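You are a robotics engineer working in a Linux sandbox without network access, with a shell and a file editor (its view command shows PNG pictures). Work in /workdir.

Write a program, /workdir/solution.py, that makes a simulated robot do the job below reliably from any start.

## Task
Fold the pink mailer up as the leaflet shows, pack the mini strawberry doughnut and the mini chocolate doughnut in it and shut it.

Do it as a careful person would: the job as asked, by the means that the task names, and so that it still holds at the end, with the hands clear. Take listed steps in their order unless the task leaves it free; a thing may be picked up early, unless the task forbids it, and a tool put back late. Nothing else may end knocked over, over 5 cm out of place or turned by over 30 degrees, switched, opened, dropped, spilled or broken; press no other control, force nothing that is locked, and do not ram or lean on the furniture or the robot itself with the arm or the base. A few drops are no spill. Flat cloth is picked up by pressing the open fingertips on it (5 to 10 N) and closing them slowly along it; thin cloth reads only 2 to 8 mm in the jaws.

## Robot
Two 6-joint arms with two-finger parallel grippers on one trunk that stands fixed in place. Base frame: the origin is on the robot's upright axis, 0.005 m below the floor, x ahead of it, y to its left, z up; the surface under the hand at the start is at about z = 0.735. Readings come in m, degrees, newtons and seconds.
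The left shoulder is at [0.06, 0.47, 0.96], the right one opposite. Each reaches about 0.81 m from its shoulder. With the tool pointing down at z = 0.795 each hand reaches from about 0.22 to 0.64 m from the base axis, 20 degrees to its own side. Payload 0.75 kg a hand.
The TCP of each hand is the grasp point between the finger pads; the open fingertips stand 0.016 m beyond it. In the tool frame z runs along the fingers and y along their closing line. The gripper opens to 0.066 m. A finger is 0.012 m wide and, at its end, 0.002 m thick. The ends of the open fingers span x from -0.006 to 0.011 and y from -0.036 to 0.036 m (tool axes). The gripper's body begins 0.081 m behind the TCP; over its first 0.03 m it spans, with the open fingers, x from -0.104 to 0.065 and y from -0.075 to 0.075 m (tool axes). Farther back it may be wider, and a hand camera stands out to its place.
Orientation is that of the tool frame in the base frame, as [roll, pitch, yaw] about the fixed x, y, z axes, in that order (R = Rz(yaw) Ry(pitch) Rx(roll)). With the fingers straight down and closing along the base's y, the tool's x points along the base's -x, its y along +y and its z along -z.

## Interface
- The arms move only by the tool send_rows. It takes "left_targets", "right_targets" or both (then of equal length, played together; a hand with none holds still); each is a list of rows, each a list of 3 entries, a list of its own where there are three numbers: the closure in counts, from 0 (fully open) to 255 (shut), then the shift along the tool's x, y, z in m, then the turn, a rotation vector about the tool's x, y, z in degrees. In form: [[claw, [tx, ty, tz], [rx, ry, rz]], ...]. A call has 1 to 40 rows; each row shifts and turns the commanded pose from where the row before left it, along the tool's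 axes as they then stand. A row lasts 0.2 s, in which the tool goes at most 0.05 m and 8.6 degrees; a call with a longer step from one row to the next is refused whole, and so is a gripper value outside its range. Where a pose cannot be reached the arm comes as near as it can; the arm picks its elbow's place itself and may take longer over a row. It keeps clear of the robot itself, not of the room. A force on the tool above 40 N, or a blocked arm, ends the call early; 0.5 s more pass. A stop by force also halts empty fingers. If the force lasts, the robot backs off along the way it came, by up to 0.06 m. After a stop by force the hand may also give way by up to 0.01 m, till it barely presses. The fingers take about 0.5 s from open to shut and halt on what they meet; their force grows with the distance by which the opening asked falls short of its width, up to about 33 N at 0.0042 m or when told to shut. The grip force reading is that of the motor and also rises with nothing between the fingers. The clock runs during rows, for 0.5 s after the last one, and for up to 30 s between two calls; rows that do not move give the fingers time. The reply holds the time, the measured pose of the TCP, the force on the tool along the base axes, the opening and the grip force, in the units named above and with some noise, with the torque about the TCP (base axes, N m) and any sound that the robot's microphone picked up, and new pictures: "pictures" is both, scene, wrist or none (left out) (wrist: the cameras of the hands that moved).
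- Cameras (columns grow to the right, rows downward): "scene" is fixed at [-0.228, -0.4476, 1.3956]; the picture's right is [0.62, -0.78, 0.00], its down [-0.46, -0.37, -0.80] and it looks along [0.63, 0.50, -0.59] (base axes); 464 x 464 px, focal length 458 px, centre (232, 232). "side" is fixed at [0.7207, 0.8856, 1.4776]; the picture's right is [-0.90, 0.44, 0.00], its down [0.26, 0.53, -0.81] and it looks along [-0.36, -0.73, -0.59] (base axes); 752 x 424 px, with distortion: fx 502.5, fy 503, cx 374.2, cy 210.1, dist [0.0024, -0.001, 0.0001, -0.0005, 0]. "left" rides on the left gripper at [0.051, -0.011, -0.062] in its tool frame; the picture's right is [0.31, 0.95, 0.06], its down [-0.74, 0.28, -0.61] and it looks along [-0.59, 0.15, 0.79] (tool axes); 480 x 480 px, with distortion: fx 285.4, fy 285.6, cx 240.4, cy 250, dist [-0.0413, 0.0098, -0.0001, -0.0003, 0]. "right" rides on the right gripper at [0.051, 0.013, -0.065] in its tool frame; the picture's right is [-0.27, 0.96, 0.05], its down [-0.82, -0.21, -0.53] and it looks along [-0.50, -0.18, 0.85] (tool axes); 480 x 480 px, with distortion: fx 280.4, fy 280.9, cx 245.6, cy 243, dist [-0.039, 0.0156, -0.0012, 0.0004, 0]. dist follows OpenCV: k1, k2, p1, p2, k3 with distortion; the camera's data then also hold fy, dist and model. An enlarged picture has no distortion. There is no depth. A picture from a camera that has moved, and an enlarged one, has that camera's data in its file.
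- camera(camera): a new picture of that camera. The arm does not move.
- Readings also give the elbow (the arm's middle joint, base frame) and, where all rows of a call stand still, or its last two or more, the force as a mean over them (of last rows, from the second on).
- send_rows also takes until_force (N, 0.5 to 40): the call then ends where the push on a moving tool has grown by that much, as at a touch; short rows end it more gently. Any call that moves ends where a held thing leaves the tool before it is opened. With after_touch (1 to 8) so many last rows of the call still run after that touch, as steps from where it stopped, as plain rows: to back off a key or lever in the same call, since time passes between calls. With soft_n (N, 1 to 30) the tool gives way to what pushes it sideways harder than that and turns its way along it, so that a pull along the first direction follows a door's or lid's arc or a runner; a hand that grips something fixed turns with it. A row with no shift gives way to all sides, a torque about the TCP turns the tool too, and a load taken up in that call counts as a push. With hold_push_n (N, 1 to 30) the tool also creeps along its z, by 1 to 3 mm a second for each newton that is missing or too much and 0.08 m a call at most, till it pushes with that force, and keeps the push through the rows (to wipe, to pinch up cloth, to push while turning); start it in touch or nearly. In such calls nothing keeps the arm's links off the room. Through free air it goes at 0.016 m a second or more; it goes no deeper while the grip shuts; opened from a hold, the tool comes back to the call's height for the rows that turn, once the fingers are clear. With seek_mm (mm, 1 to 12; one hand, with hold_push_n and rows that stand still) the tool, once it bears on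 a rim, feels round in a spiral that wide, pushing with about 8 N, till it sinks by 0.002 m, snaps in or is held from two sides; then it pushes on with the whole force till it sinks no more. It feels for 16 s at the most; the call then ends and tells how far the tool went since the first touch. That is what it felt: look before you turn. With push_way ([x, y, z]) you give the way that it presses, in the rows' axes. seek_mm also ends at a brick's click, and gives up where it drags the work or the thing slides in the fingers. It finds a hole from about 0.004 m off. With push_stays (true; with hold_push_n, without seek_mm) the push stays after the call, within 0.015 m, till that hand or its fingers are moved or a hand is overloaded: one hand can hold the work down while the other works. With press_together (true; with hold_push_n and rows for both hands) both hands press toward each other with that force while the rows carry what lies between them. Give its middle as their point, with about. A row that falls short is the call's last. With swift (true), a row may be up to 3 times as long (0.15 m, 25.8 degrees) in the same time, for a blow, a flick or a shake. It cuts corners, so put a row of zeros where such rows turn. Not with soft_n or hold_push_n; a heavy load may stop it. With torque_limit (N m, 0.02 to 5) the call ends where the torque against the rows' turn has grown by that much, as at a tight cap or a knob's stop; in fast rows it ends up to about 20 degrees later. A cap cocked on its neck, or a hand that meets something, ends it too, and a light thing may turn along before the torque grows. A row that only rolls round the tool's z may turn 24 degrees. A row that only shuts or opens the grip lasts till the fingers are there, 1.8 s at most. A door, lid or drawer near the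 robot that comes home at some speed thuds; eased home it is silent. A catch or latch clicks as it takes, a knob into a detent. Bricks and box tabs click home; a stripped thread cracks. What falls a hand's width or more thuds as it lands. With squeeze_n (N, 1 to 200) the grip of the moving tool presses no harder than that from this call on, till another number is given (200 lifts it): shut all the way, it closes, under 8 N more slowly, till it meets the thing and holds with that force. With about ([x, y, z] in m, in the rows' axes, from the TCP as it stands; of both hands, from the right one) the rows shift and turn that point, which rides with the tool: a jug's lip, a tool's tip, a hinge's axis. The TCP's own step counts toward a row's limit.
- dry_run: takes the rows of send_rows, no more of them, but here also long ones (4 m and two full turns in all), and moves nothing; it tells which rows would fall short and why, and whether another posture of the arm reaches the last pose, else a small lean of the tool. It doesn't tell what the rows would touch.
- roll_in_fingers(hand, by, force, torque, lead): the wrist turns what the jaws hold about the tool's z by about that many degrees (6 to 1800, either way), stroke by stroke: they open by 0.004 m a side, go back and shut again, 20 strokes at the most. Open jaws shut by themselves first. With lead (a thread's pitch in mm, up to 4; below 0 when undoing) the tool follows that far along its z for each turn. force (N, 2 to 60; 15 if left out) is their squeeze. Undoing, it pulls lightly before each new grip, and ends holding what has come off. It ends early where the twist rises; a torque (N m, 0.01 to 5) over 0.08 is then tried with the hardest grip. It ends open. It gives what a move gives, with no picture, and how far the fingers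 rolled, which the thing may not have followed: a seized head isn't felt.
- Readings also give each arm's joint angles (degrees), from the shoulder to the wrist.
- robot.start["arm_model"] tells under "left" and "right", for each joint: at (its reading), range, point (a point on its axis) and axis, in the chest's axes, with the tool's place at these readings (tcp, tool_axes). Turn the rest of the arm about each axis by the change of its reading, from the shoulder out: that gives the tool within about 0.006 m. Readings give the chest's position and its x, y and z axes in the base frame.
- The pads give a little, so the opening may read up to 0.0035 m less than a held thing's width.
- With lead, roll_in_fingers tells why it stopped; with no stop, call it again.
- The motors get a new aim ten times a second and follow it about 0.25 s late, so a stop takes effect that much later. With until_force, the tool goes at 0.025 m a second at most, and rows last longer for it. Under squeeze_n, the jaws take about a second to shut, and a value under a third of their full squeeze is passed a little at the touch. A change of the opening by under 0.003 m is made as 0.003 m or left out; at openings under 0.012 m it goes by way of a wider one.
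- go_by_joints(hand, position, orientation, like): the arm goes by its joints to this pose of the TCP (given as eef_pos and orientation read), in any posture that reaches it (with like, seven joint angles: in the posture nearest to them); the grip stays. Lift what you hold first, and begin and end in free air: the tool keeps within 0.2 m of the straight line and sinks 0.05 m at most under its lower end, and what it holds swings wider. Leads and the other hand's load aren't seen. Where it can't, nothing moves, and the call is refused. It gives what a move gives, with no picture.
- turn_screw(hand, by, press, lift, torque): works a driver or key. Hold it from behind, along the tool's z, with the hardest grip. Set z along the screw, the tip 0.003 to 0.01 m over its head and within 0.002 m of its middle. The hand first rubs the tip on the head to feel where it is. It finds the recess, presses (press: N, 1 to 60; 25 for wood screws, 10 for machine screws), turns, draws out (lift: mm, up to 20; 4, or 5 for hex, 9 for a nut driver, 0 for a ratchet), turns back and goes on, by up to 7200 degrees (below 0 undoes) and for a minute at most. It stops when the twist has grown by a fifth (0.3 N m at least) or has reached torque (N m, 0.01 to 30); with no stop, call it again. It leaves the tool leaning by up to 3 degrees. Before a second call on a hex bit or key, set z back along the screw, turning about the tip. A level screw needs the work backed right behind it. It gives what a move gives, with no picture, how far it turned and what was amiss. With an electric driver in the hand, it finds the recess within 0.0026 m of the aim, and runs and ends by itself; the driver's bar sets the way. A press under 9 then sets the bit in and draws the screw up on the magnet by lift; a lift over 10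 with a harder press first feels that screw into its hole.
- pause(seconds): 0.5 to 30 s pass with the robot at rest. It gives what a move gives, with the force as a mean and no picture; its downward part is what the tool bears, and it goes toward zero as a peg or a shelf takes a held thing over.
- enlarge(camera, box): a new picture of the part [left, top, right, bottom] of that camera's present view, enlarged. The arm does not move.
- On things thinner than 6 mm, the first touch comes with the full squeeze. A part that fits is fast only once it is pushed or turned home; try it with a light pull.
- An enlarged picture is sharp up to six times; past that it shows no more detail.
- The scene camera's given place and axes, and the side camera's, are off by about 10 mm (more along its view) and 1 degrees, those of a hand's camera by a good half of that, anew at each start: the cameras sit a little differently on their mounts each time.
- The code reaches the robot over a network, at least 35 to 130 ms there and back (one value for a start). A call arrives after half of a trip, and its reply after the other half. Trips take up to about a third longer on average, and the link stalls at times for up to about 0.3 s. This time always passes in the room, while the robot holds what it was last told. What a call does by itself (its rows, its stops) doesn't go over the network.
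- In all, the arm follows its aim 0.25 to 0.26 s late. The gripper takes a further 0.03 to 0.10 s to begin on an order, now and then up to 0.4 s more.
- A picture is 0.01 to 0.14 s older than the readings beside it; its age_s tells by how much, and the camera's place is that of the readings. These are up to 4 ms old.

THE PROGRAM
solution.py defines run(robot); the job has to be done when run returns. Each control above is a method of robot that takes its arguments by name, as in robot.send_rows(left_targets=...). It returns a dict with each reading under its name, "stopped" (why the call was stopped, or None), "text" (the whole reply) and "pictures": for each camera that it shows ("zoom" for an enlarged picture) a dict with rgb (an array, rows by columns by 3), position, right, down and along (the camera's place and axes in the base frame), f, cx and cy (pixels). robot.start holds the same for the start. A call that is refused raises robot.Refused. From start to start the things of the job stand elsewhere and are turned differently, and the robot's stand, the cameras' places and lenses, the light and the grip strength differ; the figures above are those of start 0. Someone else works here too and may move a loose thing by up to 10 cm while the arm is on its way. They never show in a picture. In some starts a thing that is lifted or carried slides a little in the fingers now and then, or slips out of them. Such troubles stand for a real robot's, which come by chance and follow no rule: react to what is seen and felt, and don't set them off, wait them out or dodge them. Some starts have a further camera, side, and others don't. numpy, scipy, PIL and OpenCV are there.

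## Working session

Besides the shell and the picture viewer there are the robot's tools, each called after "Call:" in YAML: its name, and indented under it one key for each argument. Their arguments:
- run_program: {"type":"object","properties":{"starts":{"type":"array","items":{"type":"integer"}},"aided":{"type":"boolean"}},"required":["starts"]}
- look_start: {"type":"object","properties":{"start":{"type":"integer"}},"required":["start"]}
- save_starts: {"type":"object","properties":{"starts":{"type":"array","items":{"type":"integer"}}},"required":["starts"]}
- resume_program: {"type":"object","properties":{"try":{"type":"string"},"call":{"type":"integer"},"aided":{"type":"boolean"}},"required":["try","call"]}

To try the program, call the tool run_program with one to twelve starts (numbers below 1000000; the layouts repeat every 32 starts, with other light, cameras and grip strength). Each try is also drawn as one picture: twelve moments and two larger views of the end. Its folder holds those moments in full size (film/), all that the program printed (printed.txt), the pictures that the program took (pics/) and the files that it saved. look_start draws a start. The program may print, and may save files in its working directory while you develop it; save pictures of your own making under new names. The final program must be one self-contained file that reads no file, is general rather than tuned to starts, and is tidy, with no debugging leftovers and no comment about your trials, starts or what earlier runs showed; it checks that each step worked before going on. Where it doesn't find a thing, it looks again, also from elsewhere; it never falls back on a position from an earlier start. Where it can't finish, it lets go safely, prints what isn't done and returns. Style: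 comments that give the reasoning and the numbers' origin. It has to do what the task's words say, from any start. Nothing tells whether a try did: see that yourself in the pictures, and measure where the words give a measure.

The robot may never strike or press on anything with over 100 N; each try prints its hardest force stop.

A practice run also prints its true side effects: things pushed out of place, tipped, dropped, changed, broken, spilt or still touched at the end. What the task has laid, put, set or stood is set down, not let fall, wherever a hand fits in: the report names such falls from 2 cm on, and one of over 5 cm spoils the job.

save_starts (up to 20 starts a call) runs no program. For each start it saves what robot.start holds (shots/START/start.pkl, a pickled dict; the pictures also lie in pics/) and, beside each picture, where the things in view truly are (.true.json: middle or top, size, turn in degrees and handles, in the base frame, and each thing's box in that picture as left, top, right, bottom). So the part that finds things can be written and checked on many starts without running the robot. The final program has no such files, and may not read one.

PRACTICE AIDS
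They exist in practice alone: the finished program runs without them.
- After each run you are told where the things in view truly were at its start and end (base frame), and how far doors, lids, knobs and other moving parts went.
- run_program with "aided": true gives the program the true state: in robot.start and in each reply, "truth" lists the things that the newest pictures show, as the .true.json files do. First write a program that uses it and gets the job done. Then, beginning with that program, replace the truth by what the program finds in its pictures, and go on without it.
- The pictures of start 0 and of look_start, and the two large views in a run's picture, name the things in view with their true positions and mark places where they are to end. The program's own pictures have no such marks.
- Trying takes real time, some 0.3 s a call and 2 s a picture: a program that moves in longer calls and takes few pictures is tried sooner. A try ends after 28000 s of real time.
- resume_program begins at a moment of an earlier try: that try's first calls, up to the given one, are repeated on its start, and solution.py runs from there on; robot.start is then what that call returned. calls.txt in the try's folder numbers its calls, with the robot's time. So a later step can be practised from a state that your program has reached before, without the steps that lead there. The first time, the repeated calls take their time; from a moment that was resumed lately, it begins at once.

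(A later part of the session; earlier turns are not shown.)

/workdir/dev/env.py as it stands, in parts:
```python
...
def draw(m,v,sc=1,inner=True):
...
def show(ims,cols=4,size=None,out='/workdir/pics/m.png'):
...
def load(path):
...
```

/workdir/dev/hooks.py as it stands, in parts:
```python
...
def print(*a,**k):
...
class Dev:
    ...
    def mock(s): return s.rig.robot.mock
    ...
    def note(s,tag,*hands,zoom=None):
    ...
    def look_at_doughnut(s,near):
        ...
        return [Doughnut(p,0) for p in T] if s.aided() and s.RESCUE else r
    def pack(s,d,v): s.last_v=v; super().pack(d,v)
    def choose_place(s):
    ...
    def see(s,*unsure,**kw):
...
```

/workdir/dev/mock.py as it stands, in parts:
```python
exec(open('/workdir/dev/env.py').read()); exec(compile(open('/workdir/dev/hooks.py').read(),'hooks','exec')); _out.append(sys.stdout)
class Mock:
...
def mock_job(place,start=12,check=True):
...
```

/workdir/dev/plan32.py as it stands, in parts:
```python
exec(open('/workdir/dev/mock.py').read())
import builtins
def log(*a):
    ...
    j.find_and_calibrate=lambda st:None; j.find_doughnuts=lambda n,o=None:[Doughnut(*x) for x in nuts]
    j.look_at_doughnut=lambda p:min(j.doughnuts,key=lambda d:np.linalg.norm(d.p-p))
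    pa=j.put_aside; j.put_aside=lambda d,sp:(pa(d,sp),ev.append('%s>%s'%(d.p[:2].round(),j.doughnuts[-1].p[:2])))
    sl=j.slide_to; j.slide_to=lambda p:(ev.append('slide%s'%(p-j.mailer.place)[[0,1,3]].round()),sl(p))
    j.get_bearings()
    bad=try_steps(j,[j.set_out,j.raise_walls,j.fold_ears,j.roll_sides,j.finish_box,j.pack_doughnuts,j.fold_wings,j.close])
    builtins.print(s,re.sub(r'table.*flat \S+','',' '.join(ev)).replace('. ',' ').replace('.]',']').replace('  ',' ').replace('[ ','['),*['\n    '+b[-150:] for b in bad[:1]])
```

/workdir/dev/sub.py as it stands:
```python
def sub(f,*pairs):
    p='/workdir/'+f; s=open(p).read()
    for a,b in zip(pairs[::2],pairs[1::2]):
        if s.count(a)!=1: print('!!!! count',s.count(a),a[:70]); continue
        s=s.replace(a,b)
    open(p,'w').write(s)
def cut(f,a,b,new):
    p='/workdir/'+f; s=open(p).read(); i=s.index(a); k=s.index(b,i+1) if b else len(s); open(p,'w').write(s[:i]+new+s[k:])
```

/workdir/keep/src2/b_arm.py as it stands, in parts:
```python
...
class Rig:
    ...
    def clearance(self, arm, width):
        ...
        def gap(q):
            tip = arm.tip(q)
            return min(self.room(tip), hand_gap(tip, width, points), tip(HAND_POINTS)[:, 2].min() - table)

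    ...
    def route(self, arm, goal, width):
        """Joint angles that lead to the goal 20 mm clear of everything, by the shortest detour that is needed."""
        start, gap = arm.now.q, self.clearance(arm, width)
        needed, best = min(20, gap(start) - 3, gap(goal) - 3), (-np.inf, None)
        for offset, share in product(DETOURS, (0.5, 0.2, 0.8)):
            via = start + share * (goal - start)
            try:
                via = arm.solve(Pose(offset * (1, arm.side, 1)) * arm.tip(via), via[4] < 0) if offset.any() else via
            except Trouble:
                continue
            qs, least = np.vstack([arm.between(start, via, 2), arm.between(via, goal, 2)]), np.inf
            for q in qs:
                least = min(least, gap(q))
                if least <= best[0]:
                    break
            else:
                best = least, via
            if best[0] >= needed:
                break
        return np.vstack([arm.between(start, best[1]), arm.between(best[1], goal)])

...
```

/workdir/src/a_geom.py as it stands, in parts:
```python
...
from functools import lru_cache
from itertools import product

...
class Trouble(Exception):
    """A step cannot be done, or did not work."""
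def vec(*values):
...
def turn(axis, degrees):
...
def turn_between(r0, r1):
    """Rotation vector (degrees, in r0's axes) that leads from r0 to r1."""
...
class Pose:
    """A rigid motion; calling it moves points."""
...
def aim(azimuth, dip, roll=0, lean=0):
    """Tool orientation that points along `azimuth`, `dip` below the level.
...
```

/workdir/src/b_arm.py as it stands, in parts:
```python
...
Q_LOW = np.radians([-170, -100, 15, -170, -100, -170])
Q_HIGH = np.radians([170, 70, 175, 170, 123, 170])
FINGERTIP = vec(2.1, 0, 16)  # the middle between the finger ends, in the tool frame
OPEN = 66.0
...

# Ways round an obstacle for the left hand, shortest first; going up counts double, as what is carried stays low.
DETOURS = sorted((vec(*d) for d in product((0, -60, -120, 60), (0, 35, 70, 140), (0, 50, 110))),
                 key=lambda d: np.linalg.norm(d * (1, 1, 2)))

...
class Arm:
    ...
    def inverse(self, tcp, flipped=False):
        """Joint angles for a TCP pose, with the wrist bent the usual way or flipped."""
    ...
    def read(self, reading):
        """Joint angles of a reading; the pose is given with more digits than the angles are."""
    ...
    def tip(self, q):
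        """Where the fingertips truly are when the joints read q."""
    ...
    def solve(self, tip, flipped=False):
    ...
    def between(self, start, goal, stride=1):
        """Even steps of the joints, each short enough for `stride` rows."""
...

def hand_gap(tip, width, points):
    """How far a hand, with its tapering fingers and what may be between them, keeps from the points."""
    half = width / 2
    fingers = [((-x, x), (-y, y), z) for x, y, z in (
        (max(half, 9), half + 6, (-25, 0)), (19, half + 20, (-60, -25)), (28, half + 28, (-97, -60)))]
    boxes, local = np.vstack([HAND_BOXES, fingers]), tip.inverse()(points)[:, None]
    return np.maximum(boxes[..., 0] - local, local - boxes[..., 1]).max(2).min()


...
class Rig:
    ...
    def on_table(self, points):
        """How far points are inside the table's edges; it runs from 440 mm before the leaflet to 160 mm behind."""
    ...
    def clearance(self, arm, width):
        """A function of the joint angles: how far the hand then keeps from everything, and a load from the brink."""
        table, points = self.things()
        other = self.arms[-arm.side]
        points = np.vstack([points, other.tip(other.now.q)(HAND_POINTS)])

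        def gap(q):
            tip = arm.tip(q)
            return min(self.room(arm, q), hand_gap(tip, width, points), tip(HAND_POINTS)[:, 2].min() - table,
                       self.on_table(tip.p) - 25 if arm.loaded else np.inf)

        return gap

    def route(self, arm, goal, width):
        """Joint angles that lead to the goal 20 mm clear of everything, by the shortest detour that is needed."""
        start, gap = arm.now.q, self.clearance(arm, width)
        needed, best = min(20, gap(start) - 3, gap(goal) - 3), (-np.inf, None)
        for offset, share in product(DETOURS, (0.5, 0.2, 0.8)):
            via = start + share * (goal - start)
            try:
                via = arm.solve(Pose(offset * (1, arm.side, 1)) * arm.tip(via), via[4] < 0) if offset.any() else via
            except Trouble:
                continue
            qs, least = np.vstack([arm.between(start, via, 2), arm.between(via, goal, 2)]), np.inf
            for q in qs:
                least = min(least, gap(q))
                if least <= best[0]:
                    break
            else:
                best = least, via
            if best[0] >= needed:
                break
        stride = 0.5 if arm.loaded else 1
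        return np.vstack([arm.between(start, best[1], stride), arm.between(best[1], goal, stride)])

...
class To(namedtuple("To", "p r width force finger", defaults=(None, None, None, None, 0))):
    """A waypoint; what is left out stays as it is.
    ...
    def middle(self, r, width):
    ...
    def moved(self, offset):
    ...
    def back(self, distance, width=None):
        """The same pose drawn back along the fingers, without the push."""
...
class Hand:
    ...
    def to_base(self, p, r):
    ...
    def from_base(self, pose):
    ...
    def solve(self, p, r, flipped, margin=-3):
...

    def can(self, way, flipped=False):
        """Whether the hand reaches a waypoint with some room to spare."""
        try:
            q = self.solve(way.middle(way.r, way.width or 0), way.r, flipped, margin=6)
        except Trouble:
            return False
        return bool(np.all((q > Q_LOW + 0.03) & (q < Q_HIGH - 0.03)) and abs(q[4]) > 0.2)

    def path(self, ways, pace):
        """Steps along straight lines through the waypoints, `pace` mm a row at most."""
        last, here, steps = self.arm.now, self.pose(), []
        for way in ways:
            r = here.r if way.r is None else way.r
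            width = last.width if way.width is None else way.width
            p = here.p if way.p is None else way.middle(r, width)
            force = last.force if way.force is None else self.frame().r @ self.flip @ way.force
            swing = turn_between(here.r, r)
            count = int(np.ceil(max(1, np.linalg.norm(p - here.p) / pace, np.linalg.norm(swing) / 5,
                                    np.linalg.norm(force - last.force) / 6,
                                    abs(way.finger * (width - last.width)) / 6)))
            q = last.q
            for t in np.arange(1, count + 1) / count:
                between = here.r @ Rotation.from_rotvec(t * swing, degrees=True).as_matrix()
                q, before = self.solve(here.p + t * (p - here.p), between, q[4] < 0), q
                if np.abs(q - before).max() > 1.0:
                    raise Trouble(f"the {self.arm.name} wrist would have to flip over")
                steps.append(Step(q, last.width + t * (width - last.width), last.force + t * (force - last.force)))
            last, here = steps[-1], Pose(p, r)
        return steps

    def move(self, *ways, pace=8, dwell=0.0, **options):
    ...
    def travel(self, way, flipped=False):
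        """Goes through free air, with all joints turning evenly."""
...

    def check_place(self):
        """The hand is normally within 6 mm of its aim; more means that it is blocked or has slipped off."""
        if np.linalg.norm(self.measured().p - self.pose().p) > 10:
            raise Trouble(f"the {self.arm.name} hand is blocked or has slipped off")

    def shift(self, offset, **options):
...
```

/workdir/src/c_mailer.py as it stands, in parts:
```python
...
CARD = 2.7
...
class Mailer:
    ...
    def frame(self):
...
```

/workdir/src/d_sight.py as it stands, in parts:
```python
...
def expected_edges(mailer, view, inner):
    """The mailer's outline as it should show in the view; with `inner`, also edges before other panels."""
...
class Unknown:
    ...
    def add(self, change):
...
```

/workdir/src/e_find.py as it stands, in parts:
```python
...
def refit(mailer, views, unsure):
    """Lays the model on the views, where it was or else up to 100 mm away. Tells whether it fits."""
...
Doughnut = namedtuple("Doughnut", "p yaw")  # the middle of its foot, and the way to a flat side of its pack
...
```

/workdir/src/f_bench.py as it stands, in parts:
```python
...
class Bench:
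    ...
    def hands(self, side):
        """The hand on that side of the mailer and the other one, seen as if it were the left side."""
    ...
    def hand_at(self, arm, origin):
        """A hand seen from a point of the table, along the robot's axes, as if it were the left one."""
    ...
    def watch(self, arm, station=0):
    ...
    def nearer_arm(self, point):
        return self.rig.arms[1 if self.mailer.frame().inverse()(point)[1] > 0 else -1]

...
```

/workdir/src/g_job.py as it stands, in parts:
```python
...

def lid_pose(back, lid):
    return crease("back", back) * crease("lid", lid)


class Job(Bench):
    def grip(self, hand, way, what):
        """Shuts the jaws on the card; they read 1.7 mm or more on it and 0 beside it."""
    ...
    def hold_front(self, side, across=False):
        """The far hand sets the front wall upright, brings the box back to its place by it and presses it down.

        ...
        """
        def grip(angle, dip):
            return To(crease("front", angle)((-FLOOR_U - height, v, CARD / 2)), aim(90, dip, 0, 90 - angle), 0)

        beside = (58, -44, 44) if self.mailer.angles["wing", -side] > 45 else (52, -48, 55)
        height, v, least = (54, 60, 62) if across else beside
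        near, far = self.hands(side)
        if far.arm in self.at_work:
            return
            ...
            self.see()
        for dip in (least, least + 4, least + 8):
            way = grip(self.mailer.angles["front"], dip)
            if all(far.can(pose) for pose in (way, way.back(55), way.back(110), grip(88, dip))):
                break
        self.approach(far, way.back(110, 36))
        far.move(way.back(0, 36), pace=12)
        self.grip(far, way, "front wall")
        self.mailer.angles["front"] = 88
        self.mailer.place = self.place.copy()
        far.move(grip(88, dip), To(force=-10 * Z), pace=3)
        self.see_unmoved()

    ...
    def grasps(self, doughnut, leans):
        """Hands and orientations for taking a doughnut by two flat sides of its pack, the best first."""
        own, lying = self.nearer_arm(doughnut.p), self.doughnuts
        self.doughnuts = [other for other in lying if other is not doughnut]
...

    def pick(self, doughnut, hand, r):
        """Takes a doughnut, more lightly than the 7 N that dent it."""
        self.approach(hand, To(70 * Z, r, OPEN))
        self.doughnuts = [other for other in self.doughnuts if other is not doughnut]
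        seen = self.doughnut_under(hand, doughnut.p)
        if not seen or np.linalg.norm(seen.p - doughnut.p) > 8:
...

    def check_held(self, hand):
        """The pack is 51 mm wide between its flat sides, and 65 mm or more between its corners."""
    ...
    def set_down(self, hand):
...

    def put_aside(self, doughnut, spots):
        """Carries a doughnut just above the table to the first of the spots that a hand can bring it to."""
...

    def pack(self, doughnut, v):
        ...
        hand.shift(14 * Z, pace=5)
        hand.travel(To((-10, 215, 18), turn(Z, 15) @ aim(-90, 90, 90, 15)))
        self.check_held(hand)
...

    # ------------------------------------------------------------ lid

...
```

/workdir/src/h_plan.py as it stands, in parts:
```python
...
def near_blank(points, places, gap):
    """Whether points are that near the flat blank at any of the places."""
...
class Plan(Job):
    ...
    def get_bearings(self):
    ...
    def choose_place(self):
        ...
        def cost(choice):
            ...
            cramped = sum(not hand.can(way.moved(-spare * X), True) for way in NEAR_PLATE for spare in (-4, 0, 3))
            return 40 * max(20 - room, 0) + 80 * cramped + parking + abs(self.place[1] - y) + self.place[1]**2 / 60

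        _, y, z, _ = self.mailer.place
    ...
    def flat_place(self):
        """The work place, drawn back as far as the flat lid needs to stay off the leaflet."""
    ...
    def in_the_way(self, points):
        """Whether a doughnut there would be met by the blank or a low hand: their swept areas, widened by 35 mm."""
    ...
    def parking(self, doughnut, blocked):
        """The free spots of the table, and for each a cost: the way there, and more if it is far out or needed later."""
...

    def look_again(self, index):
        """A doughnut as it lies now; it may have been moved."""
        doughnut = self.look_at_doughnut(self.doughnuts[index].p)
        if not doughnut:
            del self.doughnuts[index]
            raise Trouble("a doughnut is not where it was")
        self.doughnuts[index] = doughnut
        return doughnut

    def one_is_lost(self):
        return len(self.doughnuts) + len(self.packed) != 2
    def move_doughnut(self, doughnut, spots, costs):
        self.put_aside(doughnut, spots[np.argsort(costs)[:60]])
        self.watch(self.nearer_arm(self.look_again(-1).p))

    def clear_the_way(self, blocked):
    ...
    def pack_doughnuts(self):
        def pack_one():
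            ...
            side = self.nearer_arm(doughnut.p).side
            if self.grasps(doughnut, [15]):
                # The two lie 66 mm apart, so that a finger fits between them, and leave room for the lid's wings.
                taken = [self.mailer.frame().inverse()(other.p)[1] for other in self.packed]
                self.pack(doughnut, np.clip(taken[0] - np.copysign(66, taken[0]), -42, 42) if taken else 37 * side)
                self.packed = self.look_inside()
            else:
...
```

```bash
cd /workdir && cat > /tmp/e.py <<'E'
exec(open('/workdir/dev/sub.py').read())
sub('src/g_job.py','''        def grip(angle, dip):
''','''        def grip(angle):
''','height, v, least = (54','height, v, dip = (54','''        for dip in (least, least + 4, least + 8):
            way = grip(self.mailer.angles["front"], dip)
            if all(far.can(pose) for pose in (way, way.back(55), way.back(110), grip(88, dip))):
                break
''','''        way = grip(self.mailer.angles["front"])
''','far.move(grip(88, dip), To','far.move(grip(88), To','aim(90, dip, 0, 90 - angle), 0)','aim(90, dip, 0, 2), 0)',
'''        far.move(way.back(0, 36), pace=12)
        self.grip(far, way, "front wall")''','''        far.move(way.back(0, 36), grip(88).back(0, 24), pace=12)
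        self.grip(far, grip(88), "front wall")''')
E
python3 /tmp/e.py; python3 -c "
import pickle; s=pickle.load(open('/workdir/shots/12/start.pkl','rb')); print(s['arm_model']['left']['range'])"; (OMP_NUM_THREADS=1 python3 dev/plan32.py $(seq 0 15) > /tmp/p1 2>&1 &  OMP_NUM_THREADS=1 python3 dev/plan32.py $(seq 16 31) > /tmp/p2 2>&1; wait); cat /tmp/p1 /tmp/p2 | sed 's/slide\[[^]]*\]/s/g; s/place //; s/side //' | cut -c1-200
```

```text
[[-175.0, 175.0], [-104.0, 70.0], [0.0, 0.0], [2.0, 178.0], [-175.0, 175.0], [-105.0, 126.0], [-175.0, 175.0]]
0 [360 -15] -1 [587 73]>[540 160] [308 -310]>[440 -380] s
1 [360 45] 1 ! there is no room within reach to put a doughnu ! it is not so that the doughnuts are out of the ! the left hand cannot reach [411 -59 806] (j ! the right hand has no room at [123 -166 8
    achieve:42<set_out:155 it is not so that the blank lies square before the robot
2 [360 -15] 1 [351 -298]>[440 -380] [452 161]>[500 260]
3 [354 -45] -1 [396 -195]>[580 -220] s [330 315]>[330 390]
4 [360 15] -1 s [407 -319]>[440 -350]
5 [360 -45] -1 s [501 -188]>[580 -180]
6 [360 15] -1 s [472 -260]>[500 -260]
7 [360 15] 1 s [412 283]>[500 290] [473 -208]>[500 -210]
8 [360 30] -1 s [428 -237]>[500 -250] [403 265]>[500 270]
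9 [360 -30] 1 [289 -301]>[440 -390] s [495 172]>[500 250]
10 [360  0] 1 s [286 -340]>[290 -430] [485 202]>[580 220]
11 [360 -30] -1 s
12 [360 -30] 1 s [432 297]>[440 330] [451 -253]>[500 -250]
13 [360 -30] -1 s [371 231]>[500 230] [377 -366]>[440 -390]
14 [360 -30] 1 [479 36]>[580 100] s
15 [360  0] -1 s [400 -338]>[440 -360]
16 [360 30] -1 [509 283]>[530 300] s [430 -265]>[500 -260]
17 [360 30] 1 s [459 320]>[500 320]
18 [360 -30] -1 [414 118]>[500 160] s [387 -396]>[440 -400]
19 [360 15] 1 s [436 -265]>[500 -260] [507 232]>[510 290]
20 [360 -15] 1 [312 261]>[440 350] s
21 [360 45] -1 [424 -146]>[500 -230] [378 255]>[500 250]
22 [360  0] 1 [418 84]>[580 160] s [313 -335]>[310 -430]
23 [360  0] 1 s [321 -313]>[440 -360] [330 278]>[500 280]
24 [360 30] -1 [363 -232]>[440 -330] [454 239]>[500 240]
25 [360 -30] -1 [447 -284]>[500 -310] [452 170]>[500 170] s
26 [360 45] 1 [488 -86]>[510 -140] s
27 [360 -30] -1 s [477 163]>[500 160]
28 [360 -45] -1 [507 100]>[510 140] [533 -326]>[550 -340] s
29 [360 -30] -1 s [602 64]>[430 180]
30 [360 30] -1 [488 95]>[530 160] s
31 [360 -15] -1 s [371 -299]>[500 -290] [443 271]>[500 270]
```

```bash
cd /workdir && sed -i 's/\[170, 70, 175/[170, 68, 175/' src/b_arm.py && cat > /tmp/a.py <<'E'
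exec(open('/workdir/dev/mock.py').read())
D=pickle.load(open('/workdir/dev/lay2.pkl','rb')); s=1
place,L,nuts,top=D[s]; j=mock_job(place,s,check=False); j.rig.leaflet=Pose(**L); j.rig.table_sides=(-394,406); j.doughnuts=[Doughnut(*x) for x in nuts]
print(place,L['p'],np.degrees(np.arctan2(L['r'][1,0],L['r'][0,0])),nuts); j.choose_place(); flat=j.flat_place(); sweep=np.linspace(j.mailer.place,flat,8)
for d in j.doughnuts:
    sp,c=j.parking(d,lambda p:near_blank(p,sweep,35)); print(d.p,near_blank(d.p[None],sweep,35),j.in_the_way(d.p[None]),j.rig.on_table(d.p),sp[np.argsort(c)[:70:7],:2].tolist(),len(sp),[h.arm.name[0] for h,r in j.grasps(d,(0,15,-15,28,-28,40,-40))].count('l'))
E
python3 /tmp/a.py
```

```text
PRINT [ 270. -129.  735.  -33.] [ 475.6 -317.1  735. ] -32.0 [(array([ 216., -402.,  735.]), -111.0), (array([564., -88., 735.]), 72.0)]
place [360.  45.] side 1 table -394 flat 270.0
PRINT [ 216. -402.  735.] [False] [False] 184.46389562715862 [[260.0, -400.0], [270.0, -390.0], [260.0, -450.0], [280.0, -440.0], [260.0, -470.0], [270.0, -470.0], [310.0, -400.0], [260.0, -490.0], [320.0, -410.0], [300.0, -470.0]] 131 0
PRINT [564. -88. 735.] [ True] [False] 164.83709822656834 [[600.0, 30.0]] 1 0
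```

View /workdir/shots/1/pics/000_scene.png

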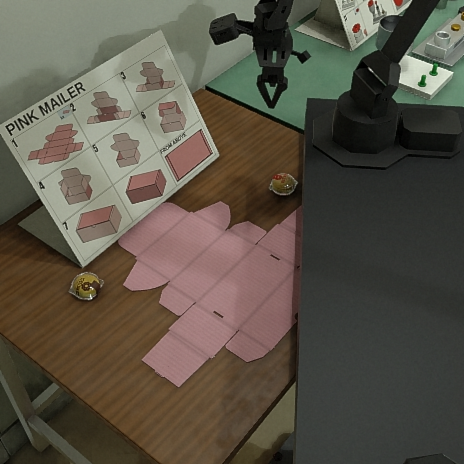

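```bash
cd /workdir && cat > /tmp/e.py <<'E'
exec(open('/workdir/dev/sub.py').read())
sub('src/f_bench.py','1 if self.mailer.frame().inverse()(point)[1] > 0 else -1','1 if point[1] > np.clip(self.mailer.place[1], -30, 30) else -1')
sub('src/h_plan.py','''            return 40 * max(20 - room, 0) + 80 * cramped + parking + abs(self.place[1] - y) + self.place[1]**2 / 60
''','''            brink = self.rig.on_table(self.place[:3] + [215 * Y, -215 * Y]).min()
            return (40 * max(20 - room, 0) + 80 * cramped + 5 * max(45 - brink, 0)
                    + parking + abs(self.place[1] - y) + self.place[1]**2 / 60)
''')
sub('src/g_job.py','''        hand.travel(To((-10, 215, 18), turn''','''        beside = max((215, 190, 165), key=lambda v: min(self.rig.on_table(hand.to_base(v * Y, r).p), 55))
        hand.travel(To((-10, beside, 18), turn''')
sub('dev/plan32.py',"    j.get_bearings()\n","""    j.get_bearings(); pl=j.rig.play
    def play(paths,**k):
        for a,p in paths.items():
            if a.loaded and (m:=min(j.rig.on_table(a.tip(x.q).p) for x in p))<35: ev.append('BRINK%.0f'%m)
            if a.loaded and sys._getframe(1).f_code.co_name=='travel' and (m:=max(a.tip(x.q).p[2]-j.place[2] for x in p))>30: ev.append('HIGH%.0f'%m)
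            if sys._getframe(1).f_code.co_name=='travel':
                g=j.rig.clearance(a,50 if a.loaded else p[-1].width); G=[g(x.q) for x in p]
                if min(G)<4: ev.append('GAP%.0f:%s'%(min(G),sys._getframe(2+(sys._getframe(2).f_code.co_name in('approach','watch'))).f_code.co_name))
        pl(paths,**k)
    j.rig.play=play
""")
E
python3 /tmp/e.py; cat > dev/p32 <<'E'
#!/bin/bash
cd /workdir; export OMP_NUM_THREADS=1; python3 dev/plan32.py $(seq 0 15) > /tmp/p1 2>&1 & python3 dev/plan32.py $(seq 16 31) > /tmp/p2 2>&1; wait; cat /tmp/p1 /tmp/p2 | grep -E '!|[A-Z]|^ ' | sed 's/slide\[[^]]*\]/s/g; s/place //; s/side //' | cut -c1-200
E
chmod +x dev/p32; time dev/p32
```

```text
0 [360 -15] -1 [587 73]>[540 160] [308 -310]>[440 -380] s HIGH61
1 [360 30] 1 [564 -88]>[600 -90] s [216 -402]>[420 -240] HIGH47 GAP-4:put_aside [600 -90]>[320 -230] GAP-7:pack GAP4:fold_wing
2 [360 -15] 1 [351 -298]>[440 -380] [452 161]>[500 260] HIGH63
3 [354 -45] -1 [396 -195]>[580 -220] s [330 315]>[330 390] HIGH128 GAP2:pack
5 [360 -45] -1 s [501 -188]>[580 -180] BRINK31 HIGH67 GAP-9:pack BRINK32
6 [360 15] -1 s [472 -260]>[500 -260] HIGH66
10 [360  0] 1 s [286 -340]>[290 -430] [485 202]>[580 220] HIGH129
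11 [360 -30] -1 s HIGH61
13 [360 -30] -1 s [371 231]>[500 230] [377 -366]>[440 -390] HIGH66 HIGH63
14 [360 -45] 1 [479 36]>[580 100] s HIGH64 [580 100]>[510 120] HIGH122 GAP-5:pack
15 [360  0] -1 s [400 -338]>[440 -360] HIGH128 HIGH62
18 [360 -30] -1 [414 118]>[500 160] s [387 -396]>[440 -400] HIGH121 GAP-2:pack
19 [360 15] 1 s [436 -265]>[500 -260] [507 232]>[510 290] HIGH65 HIGH65
22 [360  0] 1 [418 84]>[580 160] s [313 -335]>[310 -430] HIGH126 GAP-1:pack
23 [360  0] 1 s [321 -313]>[440 -360] [330 278]>[500 280] HIGH65
25 [360 -30] -1 [447 -284]>[500 -310] [452 170]>[500 170] s GAP-4:pack
26 [360 45] 1 [488 -86]>[510 -140] s HIGH121
27 [360 -30] -1 s [477 163]>[500 160] HIGH65 HIGH128 GAP-3:pack
28 [366 -45] -1 [507 100]>[510 140] [533 -326]>[550 -340] s HIGH121 GAP4:pack HIGH66
29 [360 -30] -1 s HIGH65 [602 64]>[430 180] HIGH123 GAP3:pack
30 [360 -30] 1 [488 95]>[580 150] s HIGH127
31 [360 -15] -1 s [371 -299]>[500 -290] [443 271]>[500 270] HIGH65
real	2m36.465s
user	5m8.197s
sys	0m0.128s
```

```bash
cd /workdir && cat > /tmp/e.py <<'E'
exec(open('/workdir/dev/sub.py').read())
sub('src/a_geom.py','from itertools import product','from heapq import heappop, heappush\nfrom itertools import islice, product')
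sub('src/b_arm.py',', and a load from the brink."""','."""',''' - table,
                       self.on_table(tip.p) - 25 if arm.loaded else np.inf)''',' - table)',
'''        stride = 0.5 if arm.loaded else 1
        return np.vstack([arm.between(start, best[1], stride), arm.between(best[1], goal, stride)])''','''        return np.vstack([arm.between(start, best[1]), arm.between(best[1], goal)])''',
'''# Ways round an obstacle for the left hand, shortest first; going up counts double, as what is carried stays low.
DETOURS = sorted((vec(*d) for d in product((0, -60, -120, 60), (0, 35, 70, 140), (0, 50, 110))),
                 key=lambda d: np.linalg.norm(d * (1, 1, 2)))''','''# Ways round an obstacle for the left hand, shortest first.
DETOURS = sorted((vec(*d) for d in product((0, -60, -120, 60), (0, 70, 140), (0, 50, 110))), key=np.linalg.norm)''',
'''    def check_place(self):''','''    def lane(self, start, goal):
        """Level waypoints for a held doughnut, round what stands on the table and off its brink; none if there is no way.

        This is an A* search in steps of 25 mm and 15 degrees, in which every mm of missing room costs 8 mm of way.
        """
        def way(node):
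            return To(start.p + (*node[:2], 0), turn(Z, node[2]) @ start.r)

        gap, seen, queue = self.rig.clearance(self.arm, 54), set(), [(0, 0, [(0, 0, 0)])]
        while queue and len(seen) < 4000:
            _, cost, nodes = heappop(queue)
            if nodes[-1] in seen:
                continue
            seen.add(nodes[-1])
            here = way(nodes[-1])
            room = gap(self.solve(here.p, here.r, False)) if self.can(here) else 0
            brink = self.rig.on_table(self.to_base(here.p, here.r).p)
            if room < 4 or brink < 10:
                continue
            left = np.linalg.norm(goal.p - here.p) + np.linalg.norm(turn_between(here.r, goal.r))
            if left < 26:
                return [way(node) for node in nodes] + [goal]
            cost += 8 * max(15 - room, (70 - brink) / 4, 0)
            for step in product((-25, 0, 25), (-25, 0, 25), (-15, 0, 15)):
                total = cost + np.linalg.norm(step)
                heappush(queue, (total + 2 * left, total, nodes + [tuple(np.add(nodes[-1], step))]))
        return []

    def check_place(self):''')
cut('src/g_job.py','    def put_aside','    # ------------------------------------------------------------ lid','''    def carry(self, doughnut, choices):
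        """Takes a doughnut 14 mm over the table by the first of the choices (hand, grasp, goal) that has a free way."""
        for hand, r, goal in islice(choices, 8):
            lane = hand.lane(To(18 * Z, r), goal)
            if lane:
                self.pick(doughnut, hand, r)
                hand.move(lane[0], pace=5)
                hand.move(*lane[1:], pace=13)
                self.check_held(hand)
                return hand
        return None

    def put_aside(self, doughnut, spots):
        """Brings a doughnut to the first of the spots that a hand can bring it to."""
        grasps = self.grasps(doughnut, (0, 15, -15, 28, -28, 40, -40))
        choices = ((hand, r, To(hand.from_base(Pose(spot)).p + 18 * Z, turn(Z, yaw) @ r, OPEN))
                   for spot, (hand, r), yaw in product(spots, grasps, (0, 30, -30, 60, -60)))
        hand = self.carry(doughnut, ((hand, r, way._replace(width=0)) for hand, r, way in choices
                                     if hand.can(way) and hand.can(way.back(70)) and hand.gap(way.back(15)) > 6))
        if not hand:
            raise Trouble("there is no room within reach to put a doughnut aside")
        hand.shift(-14 * Z, pace=5)
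        self.check_held(hand)
        self.doughnuts.append(doughnut._replace(p=hand.arm.tip(hand.arm.now.q).p - 4 * Z))
        self.set_down(hand)

    def pack(self, doughnut, v):
        """Lays a doughnut in the box, if a hand can bring it there as it lies.

        The hand leans off the lid, and toward the middle as far as its tapering fingers need.
        """
        def beside_box(hand):
            pose = hand.from_base(self.hands(hand.arm.side)[0].to_base(vec(-15, 155, 18), aim(-90, 90, 90, 15)))
            return To(pose.p, pose.r)

        hand = self.carry(doughnut, ((hand, r, beside_box(hand)) for hand, r in self.grasps(doughnut, [15])))
        if not hand:
            return False
        hand, v = self.hands(hand.arm.side)[0], hand.arm.side * v
        tilt = 0.8 * (v - np.clip(v, -24, 24))
        hand.move(To((-15, 135, 88)), To((-15, 100, 88)), To((-1, v, 88), aim(-90, 90 + tilt, 90, 15)), pace=12)
        hand.move(To((-1, v, CARD + 4 + 0.35 * abs(tilt))), pace=6)
        self.note('in', hand)
        self.set_down(hand)
        self.see()
        return True

''')
sub('src/h_plan.py','''            if self.grasps(doughnut, [15]):
                # The two lie 66 mm apart, so that a finger fits between them, and leave room for the lid's wings.
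                taken = [self.mailer.frame().inverse()(other.p)[1] for other in self.packed]
                self.pack(doughnut, np.clip(taken[0] - np.copysign(66, taken[0]), -42, 42) if taken else 37 * side)
''','''            # The two lie 66 mm apart, so that a finger fits between them, and leave room for the lid's wings.
            taken = [self.mailer.frame().inverse()(other.p)[1] for other in self.packed]
            if self.pack(doughnut, np.clip(taken[0] - np.copysign(66, taken[0]), -42, 42) if taken else 37 * side):
''')
sub('dev/hooks.py','s.last_v=v; super().pack(d,v)','s.last_v=v; return super().pack(d,v)')
sub('dev/plan32.py',"j.doughnuts[-1].p[:2])","j.doughnuts[-1].p[:2].round())")
E
python3 /tmp/e.py; time dev/p32; head -2 /tmp/p1 | tail -1
```

```text
0 [360 -15] -1 ! there is no room within reach to put a doughnu ! it is not so that the doughnuts are out of the ! there is no room to hold the blank down ! the right hand cannot reach [467 -93 722] (
    achieve:42<set_out:157 it is not so that the blank lies square before the robot
1 [360 30] 1 ! there is no room within reach to put a doughnu ! it is not so that the doughnuts are out of the ! the left hand cannot reach [411 -59 806] (j ! the right hand has no room at [123 -166 8
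    achieve:42<set_out:157 it is not so that the blank lies square before the robot
2 [360 -15] 1 ! there is no room within reach to put a doughnu 
    achieve:42<clear_the_way:144<set_out:158 it is not so that the doughnuts are out of the way
3 [354 -45] -1 ! there is no room within reach to put a doughnu ! it is not so that the doughnuts are out of the 
    achieve:42<set_out:157 it is not so that the blank lies square before the robot
4 [360 15] -1 s ! there is no room within reach to put a doughnu 
    achieve:42<clear_the_way:144<set_out:158 it is not so that the doughnuts are out of the way
5 [360 -45] -1 s ! there is no room within reach to put a doughnu 
    achieve:42<clear_the_way:144<set_out:158 it is not so that the doughnuts are out of the way
6 [360 15] -1 s ! there is no room within reach to put a doughnu 
    achieve:42<clear_the_way:144<set_out:158 it is not so that the doughnuts are out of the way
7 [360 15] 1 s ! there is no room within reach to put a doughnu 
    achieve:42<clear_the_way:144<set_out:158 it is not so that the doughnuts are out of the way
8 [360 30] -1 s ! there is no room within reach to put a doughnu 
    achieve:42<clear_the_way:144<set_out:158 it is not so that the doughnuts are out of the way
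9 [360 -30] 1 ! there is no room within reach to put a doughnu ! it is not so that the doughnuts are out of the 
    achieve:42<set_out:157 it is not so that the blank lies square before the robot
10 [360  0] 1 s ! there is no room within reach to put a doughnu 
    achieve:42<clear_the_way:144<set_out:158 it is not so that the doughnuts are out of the way
11 [360 -30] -1 s ! there is no room within reach to put a doughnu 
    achieve:42<pack_doughnuts:203 it is not so that both doughnuts are in the box
12 [360 -30] 1 s ! there is no room within reach to put a doughnu 
    achieve:42<clear_the_way:144<set_out:158 it is not so that the doughnuts are out of the way
13 [360 -30] -1 s ! there is no room within reach to put a doughnu 
    achieve:42<clear_the_way:144<set_out:158 it is not so that the doughnuts are out of the way
14 [360 -45] 1 ! there is no room within reach to put a doughnu ! it is not so that the doughnuts are out of the ! the left hand cannot reach [365 -70 799] (j ! the right hand has no room at [162 -300
    achieve:42<set_out:157 it is not so that the blank lies square before the robot
15 [360  0] -1 s ! there is no room within reach to put a doughnu 
    achieve:42<clear_the_way:144<set_out:158 it is not so that the doughnuts are out of the way
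16 [360 30] -1 ! there is no room within reach to put a doughnu ! it is not so that the doughnuts are out of the ! the right hand cannot reach [447 -7 741] ( ! the left hand has no room at [226 148 76
    achieve:42<set_out:157 it is not so that the blank lies square before the robot
17 [360 30] 1 s ! there is no room within reach to put a doughnu 
    achieve:42<clear_the_way:144<set_out:158 it is not so that the doughnuts are out of the way
18 [360 -30] -1 ! there is no room within reach to put a doughnu ! it is not so that the doughnuts are out of the 
    achieve:42<set_out:157 it is not so that the blank lies square before the robot
19 [360 15] 1 s ! there is no room within reach to put a doughnu 
    achieve:42<clear_the_way:144<set_out:158 it is not so that the doughnuts are out of the way
20 [360 -15] 1 ! there is no room within reach to put a doughnu ! it is not so that the doughnuts are out of the 
    achieve:42<set_out:157 it is not so that the blank lies square before the robot
21 [360 45] -1 ! there is no room within reach to put a doughnu 
    achieve:42<clear_the_way:144<set_out:158 it is not so that the doughnuts are out of the way
22 [360  0] 1 ! there is no room within reach to put a doughnu ! it is not so that the doughnuts are out of the 
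    achieve:42<set_out:157 it is not so that the blank lies square before the robot
23 [360  0] 1 s ! there is no room within reach to put a doughnu 
    achieve:42<clear_the_way:144<set_out:158 it is not so that the doughnuts are out of the way
24 [360 30] -1 ! there is no room within reach to put a doughnu 
    achieve:42<clear_the_way:144<set_out:158 it is not so that the doughnuts are out of the way
25 [360 -30] -1 ! there is no room within reach to put a doughnu ! it is not so that the doughnuts are out of the ! the right hand has no room at [263 -259 83 ! the right hand has no room at [501 -193
    achieve:42<set_out:157 it is not so that the blank lies square before the robot
26 [360 45] 1 ! there is no room within reach to put a doughnu ! it is not so that the doughnuts are out of the 
    achieve:42<set_out:157 it is not so that the blank lies square before the robot
27 [360 -30] -1 s ! there is no room within reach to put a doughnu 
    achieve:42<clear_the_way:144<set_out:158 it is not so that the doughnuts are out of the way
28 [366 -45] -1 ! there is no room within reach to put a doughnu ! it is not so that the doughnuts are out of the 
    achieve:42<set_out:157 it is not so that the blank lies square before the robot
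29 [360 -30] -1 s ! there is no room within reach to put a doughnu 
    achieve:42<pack_doughnuts:203 it is not so that both doughnuts are in the box
30 [360 -30] 1 ! there is no room within reach to put a doughnu ! it is not so that the doughnuts are out of the 
    achieve:42<set_out:157 it is not so that the blank lies square before the robot
31 [360 -15] -1 s ! there is no room within reach to put a doughnu 
    achieve:42<clear_the_way:144<set_out:158 it is not so that the doughnuts are out of the way
    achieve:42<set_out:157 it is not so that the blank lies square before the robot
real	5m11.321s
user	9m33.930s
sys	0m0.234s
```

```bash
cd /workdir && cat > /tmp/e.py <<'E'
exec(open('/workdir/dev/sub.py').read())
cut('src/g_job.py','        own, lying = self.nearer_arm','    def pick(','''        own = self.nearer_arm(doughnut.p)
        grasps = ((self.hand_at(arm, doughnut.p),
                   turn(Z, (arm.side * doughnut.yaw + 45) % 90 + quarter + askew) @ aim(-90, 90, 90, lean))
                  for arm, lean, askew, quarter in product((own, self.rig.arms[-own.side]), leans, (0, 10, -10),
                                                           (-45, 45, 135, 225)))
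        return [(hand, r) for hand, r in grasps if hand.fits_round(To(4 * Z, r, OPEN))]

''')
sub('src/g_job.py','''        self.doughnuts = [other for other in self.doughnuts if other is not doughnut]
        seen =''','        seen =','''turn(Z, yaw) @ r, OPEN))''','turn(Z, yaw) @ r))','''((hand, r, way._replace(width=0)) for hand, r, way in choices
                                     if hand.can(way) and hand.can(way.back(70)) and hand.gap(way.back(15)) > 6))''','''((hand, r, way) for hand, r, way in choices if fits_round(hand, way.moved(-14 * Z))))''','hand.fits_round(To(4 * Z, r, OPEN))','fits_round(hand, To(4 * Z, r))',
'''def lid_pose(''','''def fits_round(hand, way):
    """Whether the open hand can come down round a doughnut to this waypoint."""
    way = way._replace(width=OPEN)
    return all(hand.can(way.moved(z * Z)) for z in (0, 66)) and all(hand.gap(way.moved(z * Z)) > 6 for z in (18, 66))


def lid_pose(''')
cut('src/h_plan.py','    def look_again','    def one_is_lost','''    def look_again(self, index):
        """Takes a doughnut off the list and gives it as it lies now; it may have been moved."""
        doughnut = self.look_at_doughnut(self.doughnuts.pop(index).p)
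        if not doughnut:
            raise Trouble("a doughnut is not where it was")
        return doughnut

''')
sub('src/h_plan.py','''        self.watch(self.nearer_arm(self.look_again(-1).p))
''','''        self.doughnuts.append(self.look_again(-1))
        self.watch(self.nearer_arm(self.doughnuts[-1].p))
''')
sub('dev/plan32.py',"j.look_at_doughnut=lambda p:min(j.doughnuts,key=lambda d:np.linalg.norm(d.p-p))","j.look_again=lambda i:j.doughnuts.pop(i); j.one_is_lost=lambda:False","Doughnut(*x) for","Doughnut(x[0],x[1]+float(os.environ.get('DY',0))) for","import builtins","import builtins,os")
sub('src/g_job.py',"doughnut._replace(p=hand.arm.tip(hand.arm.now.q).p - 4 * Z))","Doughnut(tip.p - 4 * Z, np.degrees(np.arctan2(tip.r[1, 1], tip.r[0, 1]))))","""        self.check_held(hand)
        self.doughnuts.append(""","""        self.check_held(hand)
        tip = hand.arm.tip(hand.arm.now.q)
        self.doughnuts.append(""")
E
python3 /tmp/e.py; time dev/p32 | head -14; head -2 /tmp/p1 | tail -1
```

```text
Traceback (most recent call last):
  File "/workdir/dev/plan32.py", line 23, in <module>
    bad=try_steps(j,[j.set_out,j.raise_walls,j.fold_ears,j.roll_sides,j.finish_box,j.pack_doughnuts,j.fold_wings,j.close])
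  File "<string>", line 25, in try_steps
  File "/workdir/src/h_plan.py", line 202, in pack_doughnuts
    self.achieve("both doughnuts are in the box", lambda: len(self.packed) == 2, pack_one, tries=10)
    ~~~~~~~~~~~~^^^^^^^^^^^^^^^^^^^^^^^^^^^^^^^^^^^^^^^^^^^^^^^^^^^^^^^^^^^^^^^^^^^^^^^^^^^^^^^^^^^^
  File "/workdir/src/h_plan.py", line 36, in achieve
    act(*arguments)
    ~~~^^^^^^^^^^^^
  File "/workdir/src/h_plan.py", line 192, in pack_one
    doughnut = self.look_again(0)
  File "/workdir/dev/plan32.py", line 10, in <lambda>
    j.look_again=lambda i:j.doughnuts.pop(i); j.one_is_lost=lambda:False
  File "/workdir/dev/plan32.py", line 23, in <module>
real	0m32.779s
user	0m45.185s
sys	0m0.129s
```

```bash
cd /workdir && sed -i 's/; j.one_is_lost=lambda:False//' dev/plan32.py && python3 - <<'E'
exec(open('/workdir/dev/sub.py').read())
sub('dev/plan32.py',"j.get_bearings(); pl","j.get_bearings(); j.find_doughnuts=lambda *a:(_ for _ in()).throw(RuntimeError('lost')); pl")
E
time dev/p32 | head -14; head -2 /tmp/p1 | tail -1
```

```text
0 [360 -15] -1 [587 73]>[540 160] [308 -310]>[440 -380] s ! the left hand cannot reach [440 210 753] (j 
    pack_one:190<achieve:36<pack_doughnuts:202 lost
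1 [360 30] 1 [564 -88]>[600 -90] s [216 -402]>[420 -240] [600 -90]>[360 -320] GAP4:fold_wing
2 [360 -15] 1 [351 -298]>[440 -380] [452 161]>[500 260] ! the right hand cannot reach [440 -355 740. 
    pack_one:190<achieve:36<pack_doughnuts:202 lost
3 [354 -45] -1 [396 -195]>[580 -220] s [330 315]>[330 390] BRINK31
5 [360 -45] -1 s [501 -188]>[580 -180] ! the left hand cannot reach [359 129 745] (j 
    pack_one:190<achieve:36<pack_doughnuts:202 lost
6 [360 15] -1 s [472 -260]>[500 -260] ! the left hand cannot reach [410 243 743] (j 
    pack_one:190<achieve:36<pack_doughnuts:202 lost
11 [360 -30] -1 s ! the left hand cannot reach [418 205 742] (j 
    pack_one:190<achieve:36<pack_doughnuts:202 lost
13 [360 -30] -1 s [371 231]>[500 230] [377 -366]>[440 -390] ! the right hand cannot reach [440 -315 745. 
    pack_one:190<achieve:36<pack_doughnuts:202 lost
    pack_one:190<achieve:36<pack_doughnuts:202 lost
real	3m6.730s
user	5m52.445s
sys	0m0.190s
```

```bash
cd /workdir && cat > /tmp/e.py <<'E'
exec(open('/workdir/dev/sub.py').read())
cut('src/b_arm.py','        gap, seen, queue =','            cost += 8','''        gap, last = self.rig.clearance(self.arm, 54), self.joints(goal)
        seen, queue = {}, [(0, 0, [(0, 0, 0)])]
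        while queue and len(seen) < 4000 and last is not None:
            _, cost, nodes = heappop(queue)
            if nodes[-1] in seen:
                continue
            here = way(nodes[-1])
            q = seen[nodes[-1]] = self.joints(here)
            if q is None or not adjoin(q, seen[nodes[-2:][0]]):
                continue
            room, brink = gap(q), self.rig.on_table(self.arm.tip(q).p)
            if room < 4 or brink < 10:
                continue
            left = np.linalg.norm(goal.p - here.p) + np.linalg.norm(turn_between(here.r, goal.r))
            if left < 26 and adjoin(q, last):
                return [way(node) for node in nodes] + [goal]
''')
cut('src/b_arm.py','    def can(self','    def path(self','''    def joints(self, way, flipped=False):
        """The joint angles for a waypoint if the hand reaches it with some room to spare, else None."""
        try:
            q = self.solve(way.middle(way.r, way.width or 0), way.r, flipped, margin=6)
        except Trouble:
            return None
        return q if np.all((q > Q_LOW + 0.03) & (q < Q_HIGH - 0.03)) and abs(q[4]) > 0.2 else None

    def can(self, way, flipped=False):
        return self.joints(way, flipped) is not None

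''')
sub('src/b_arm.py','if np.abs(q - before).max() > 1.0:','if not adjoin(q, before):','''def hand_gap(''','''def adjoin(q, other):
    """Whether the joints get from one pose to a near one without one of them having to swing round."""
    return np.abs(q - other).max() < 1


def hand_gap(''')
E
python3 /tmp/e.py; time dev/p32 | head -14; DY=40 dev/p32 | head -14
```

```text
1 [360 30] 1 [564 -88]>[600 -90] s [216 -402]>[420 -240] [600 -90]>[360 -320] GAP4:fold_wing
3 [354 -45] -1 [396 -195]>[580 -220] s [330 315]>[330 390] BRINK31
5 [360 -45] -1 s [501 -188]>[580 -180] BRINK33 BRINK34
18 [360 -30] -1 [414 118]>[500 160] s [387 -396]>[440 -400] BRINK20
28 [366 -45] -1 [507 100]>[510 140] [533 -326]>[550 -340] s BRINK34 BRINK34
29 [360 -30] -1 s BRINK29 [602 64]>[430 180] BRINK27
30 [360 -30] 1 [488 95]>[580 150] s BRINK25
1 [360 30] 1 [564 -88]>[600 -90] s [216 -402]>[420 -240] [600 -90]>[480 -160] GAP4:fold_wing
5 [360 -45] -1 s [501 -188]>[580 -180] BRINK33 BRINK34
14 [360 -45] 1 [479 36]>[580 100] s [580 100]>[510 120] BRINK26
18 [360 -30] -1 [414 118]>[500 160] s [387 -396]>[440 -400] BRINK20
28 [366 -45] -1 [507 100]>[510 140] [533 -326]>[550 -340] s BRINK29 BRINK34
29 [360 -30] -1 s BRINK11 [602 64]>[430 180]
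30 [360 -30] 1 [488 95]>[580 150] s BRINK25
real	4m10.699s
user	7m28.167s
sys	0m0.313s
```

```bash
cd /workdir && cat > dev/ev.py <<'E'
exec(open('/workdir/dev/env.py').read())
import collections,multiprocessing as mp,os
cv2.setNumThreads(1)
def short(k): return k if isinstance(k,str) else {'front ear':'fe','back ear':'be','outer':'o','top':'t','inner':'i','wing':'w'}[k[0]]
def one(f):
    D=load(f); t=D['truth']; m=D['prior']; t0=time.time(); ok=refit(m,D['views'],D['unsure'],**D['kw'])
    E=dict(zip('xyr',(m.place-t.place)[[0,1,3]])); E['1-s']=100*(1-refit.share)
    for k in list(D['unsure'])+['front','back','lid']:
        if k in D['fresh']: e=m.angles[k]-t.angles[k]; E[short(k)]=e+(m.angles['top',k[1]]-t.angles['top',k[1]] if k[0]=='inner' else 0)
    return D['tag'],f.split('/')[3][9:]+'/'+f[-8:-4].lstrip('0'),E,time.time()-t0
F=[]
for f in sorted(glob.glob('/workdir/runs/%s_start*/see_*.pkl'%sys.argv[1])):
    D=pickle.load(open(f,'rb'))
    if D['truth'] and D['tag']!='achieve' and (len(sys.argv)<3 or D['tag'] in sys.argv[2:]): F.append(f)
R=collections.defaultdict(lambda:collections.defaultdict(list)); O=mp.Pool(2).map(one,F,4)
for tag,n,E,t in O:
    for k,v in E.items(): R[tag][k].append((abs(v),v,n))
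print('time',np.mean([o[3] for o in O]).round(1),np.max([o[3] for o in O]).round(1))
for tag,E in R.items(): print(tag,len(E['x']),*['%s %.1f(%+.0f %s)'%(k,np.sqrt(np.mean([a*a for a,_,_ in v])),*max(v)[1:]) for k,v in E.items() if max(v)[0]>{'x':2,'y':2,'r':1,'1-s':33}.get(k,3.5)])
E
export OMP_NUM_THREADS=1; time python3 dev/ev.py 067
```

```text
time 0.1 1.2
set_out 24
slide 16
slide_to 16
hold_floor 27
scoop_wall 24 be 3.9(-8 14/361) front 1.4(-5 14/361) fe 6.5(-18 5/296)
bring_to 12
fold_wall 22
hold_front 61 x 1.4(+8 26/578) y 3.6(-17 22/623) r 0.4(+1 29/543) 1-s 22.3(+49 22/623) front 2.4(-5 0/643)
fold_ear 35 be 3.2(-14 28/448) fe 11.6(-21 10/452)
roll_side 16 x 1.4(+4 29/477) y 2.1(+3 28/540) 1-s 22.9(+34 22/554) o 8.7(-21 0/610) front 2.6(-6 14/613)
square_up 17 x 1.7(+5 14/751)
seat_tabs 10 x 1.1(-3 29/575) y 1.8(-4 29/575) 1-s 26.3(+35 10/595)
pack 8
real	0m28.435s
user	0m49.364s
sys	0m2.881s
```

```bash
cd /workdir && cat > dev/vv.py <<'E'
exec(open('/workdir/dev/env.py').read())
# vv.py run start/call ... : refit result (green/blue) and truth (yellow), cropped
ims=[]
for a in sys.argv[2:]:
    s,n=a.split('/'); D=load('%s_start%s/see_%04d'%(sys.argv[1],s,int(n))); m=D['prior']; refit(m,D['views'],D['unsure'])
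    for v in D['views'][:2]:
        im=draw(m,v,2); P=expected_edges(D['truth'] or m,v,True).pixel
        for p in P[::2]*bool(D['truth']): cv2.circle(im,tuple(((p+.5)*2).astype(int).tolist()),1,(255,255,0),-1)
        P=expected_edges(m,v,True).pixel; h=int(np.clip(np.ptp(P,axis=0).max()+20,200,480)); c=np.clip((P.min(0)+P.max(0)).astype(int),h,960-h); im=cv2.resize(im[c[1]-h:c[1]+h,c[0]-h:c[0]+h],(470,470),interpolation=cv2.INTER_AREA); cv2.putText(im,a,(5,25),0,.8,(255,255,255),2); ims.append(im)
show(ims,min(3,len(ims)))
E
python3 dev/vv.py 067 5/296 22/623 28/448 10/452 0/610 29/575
```

```text
(no output)
```

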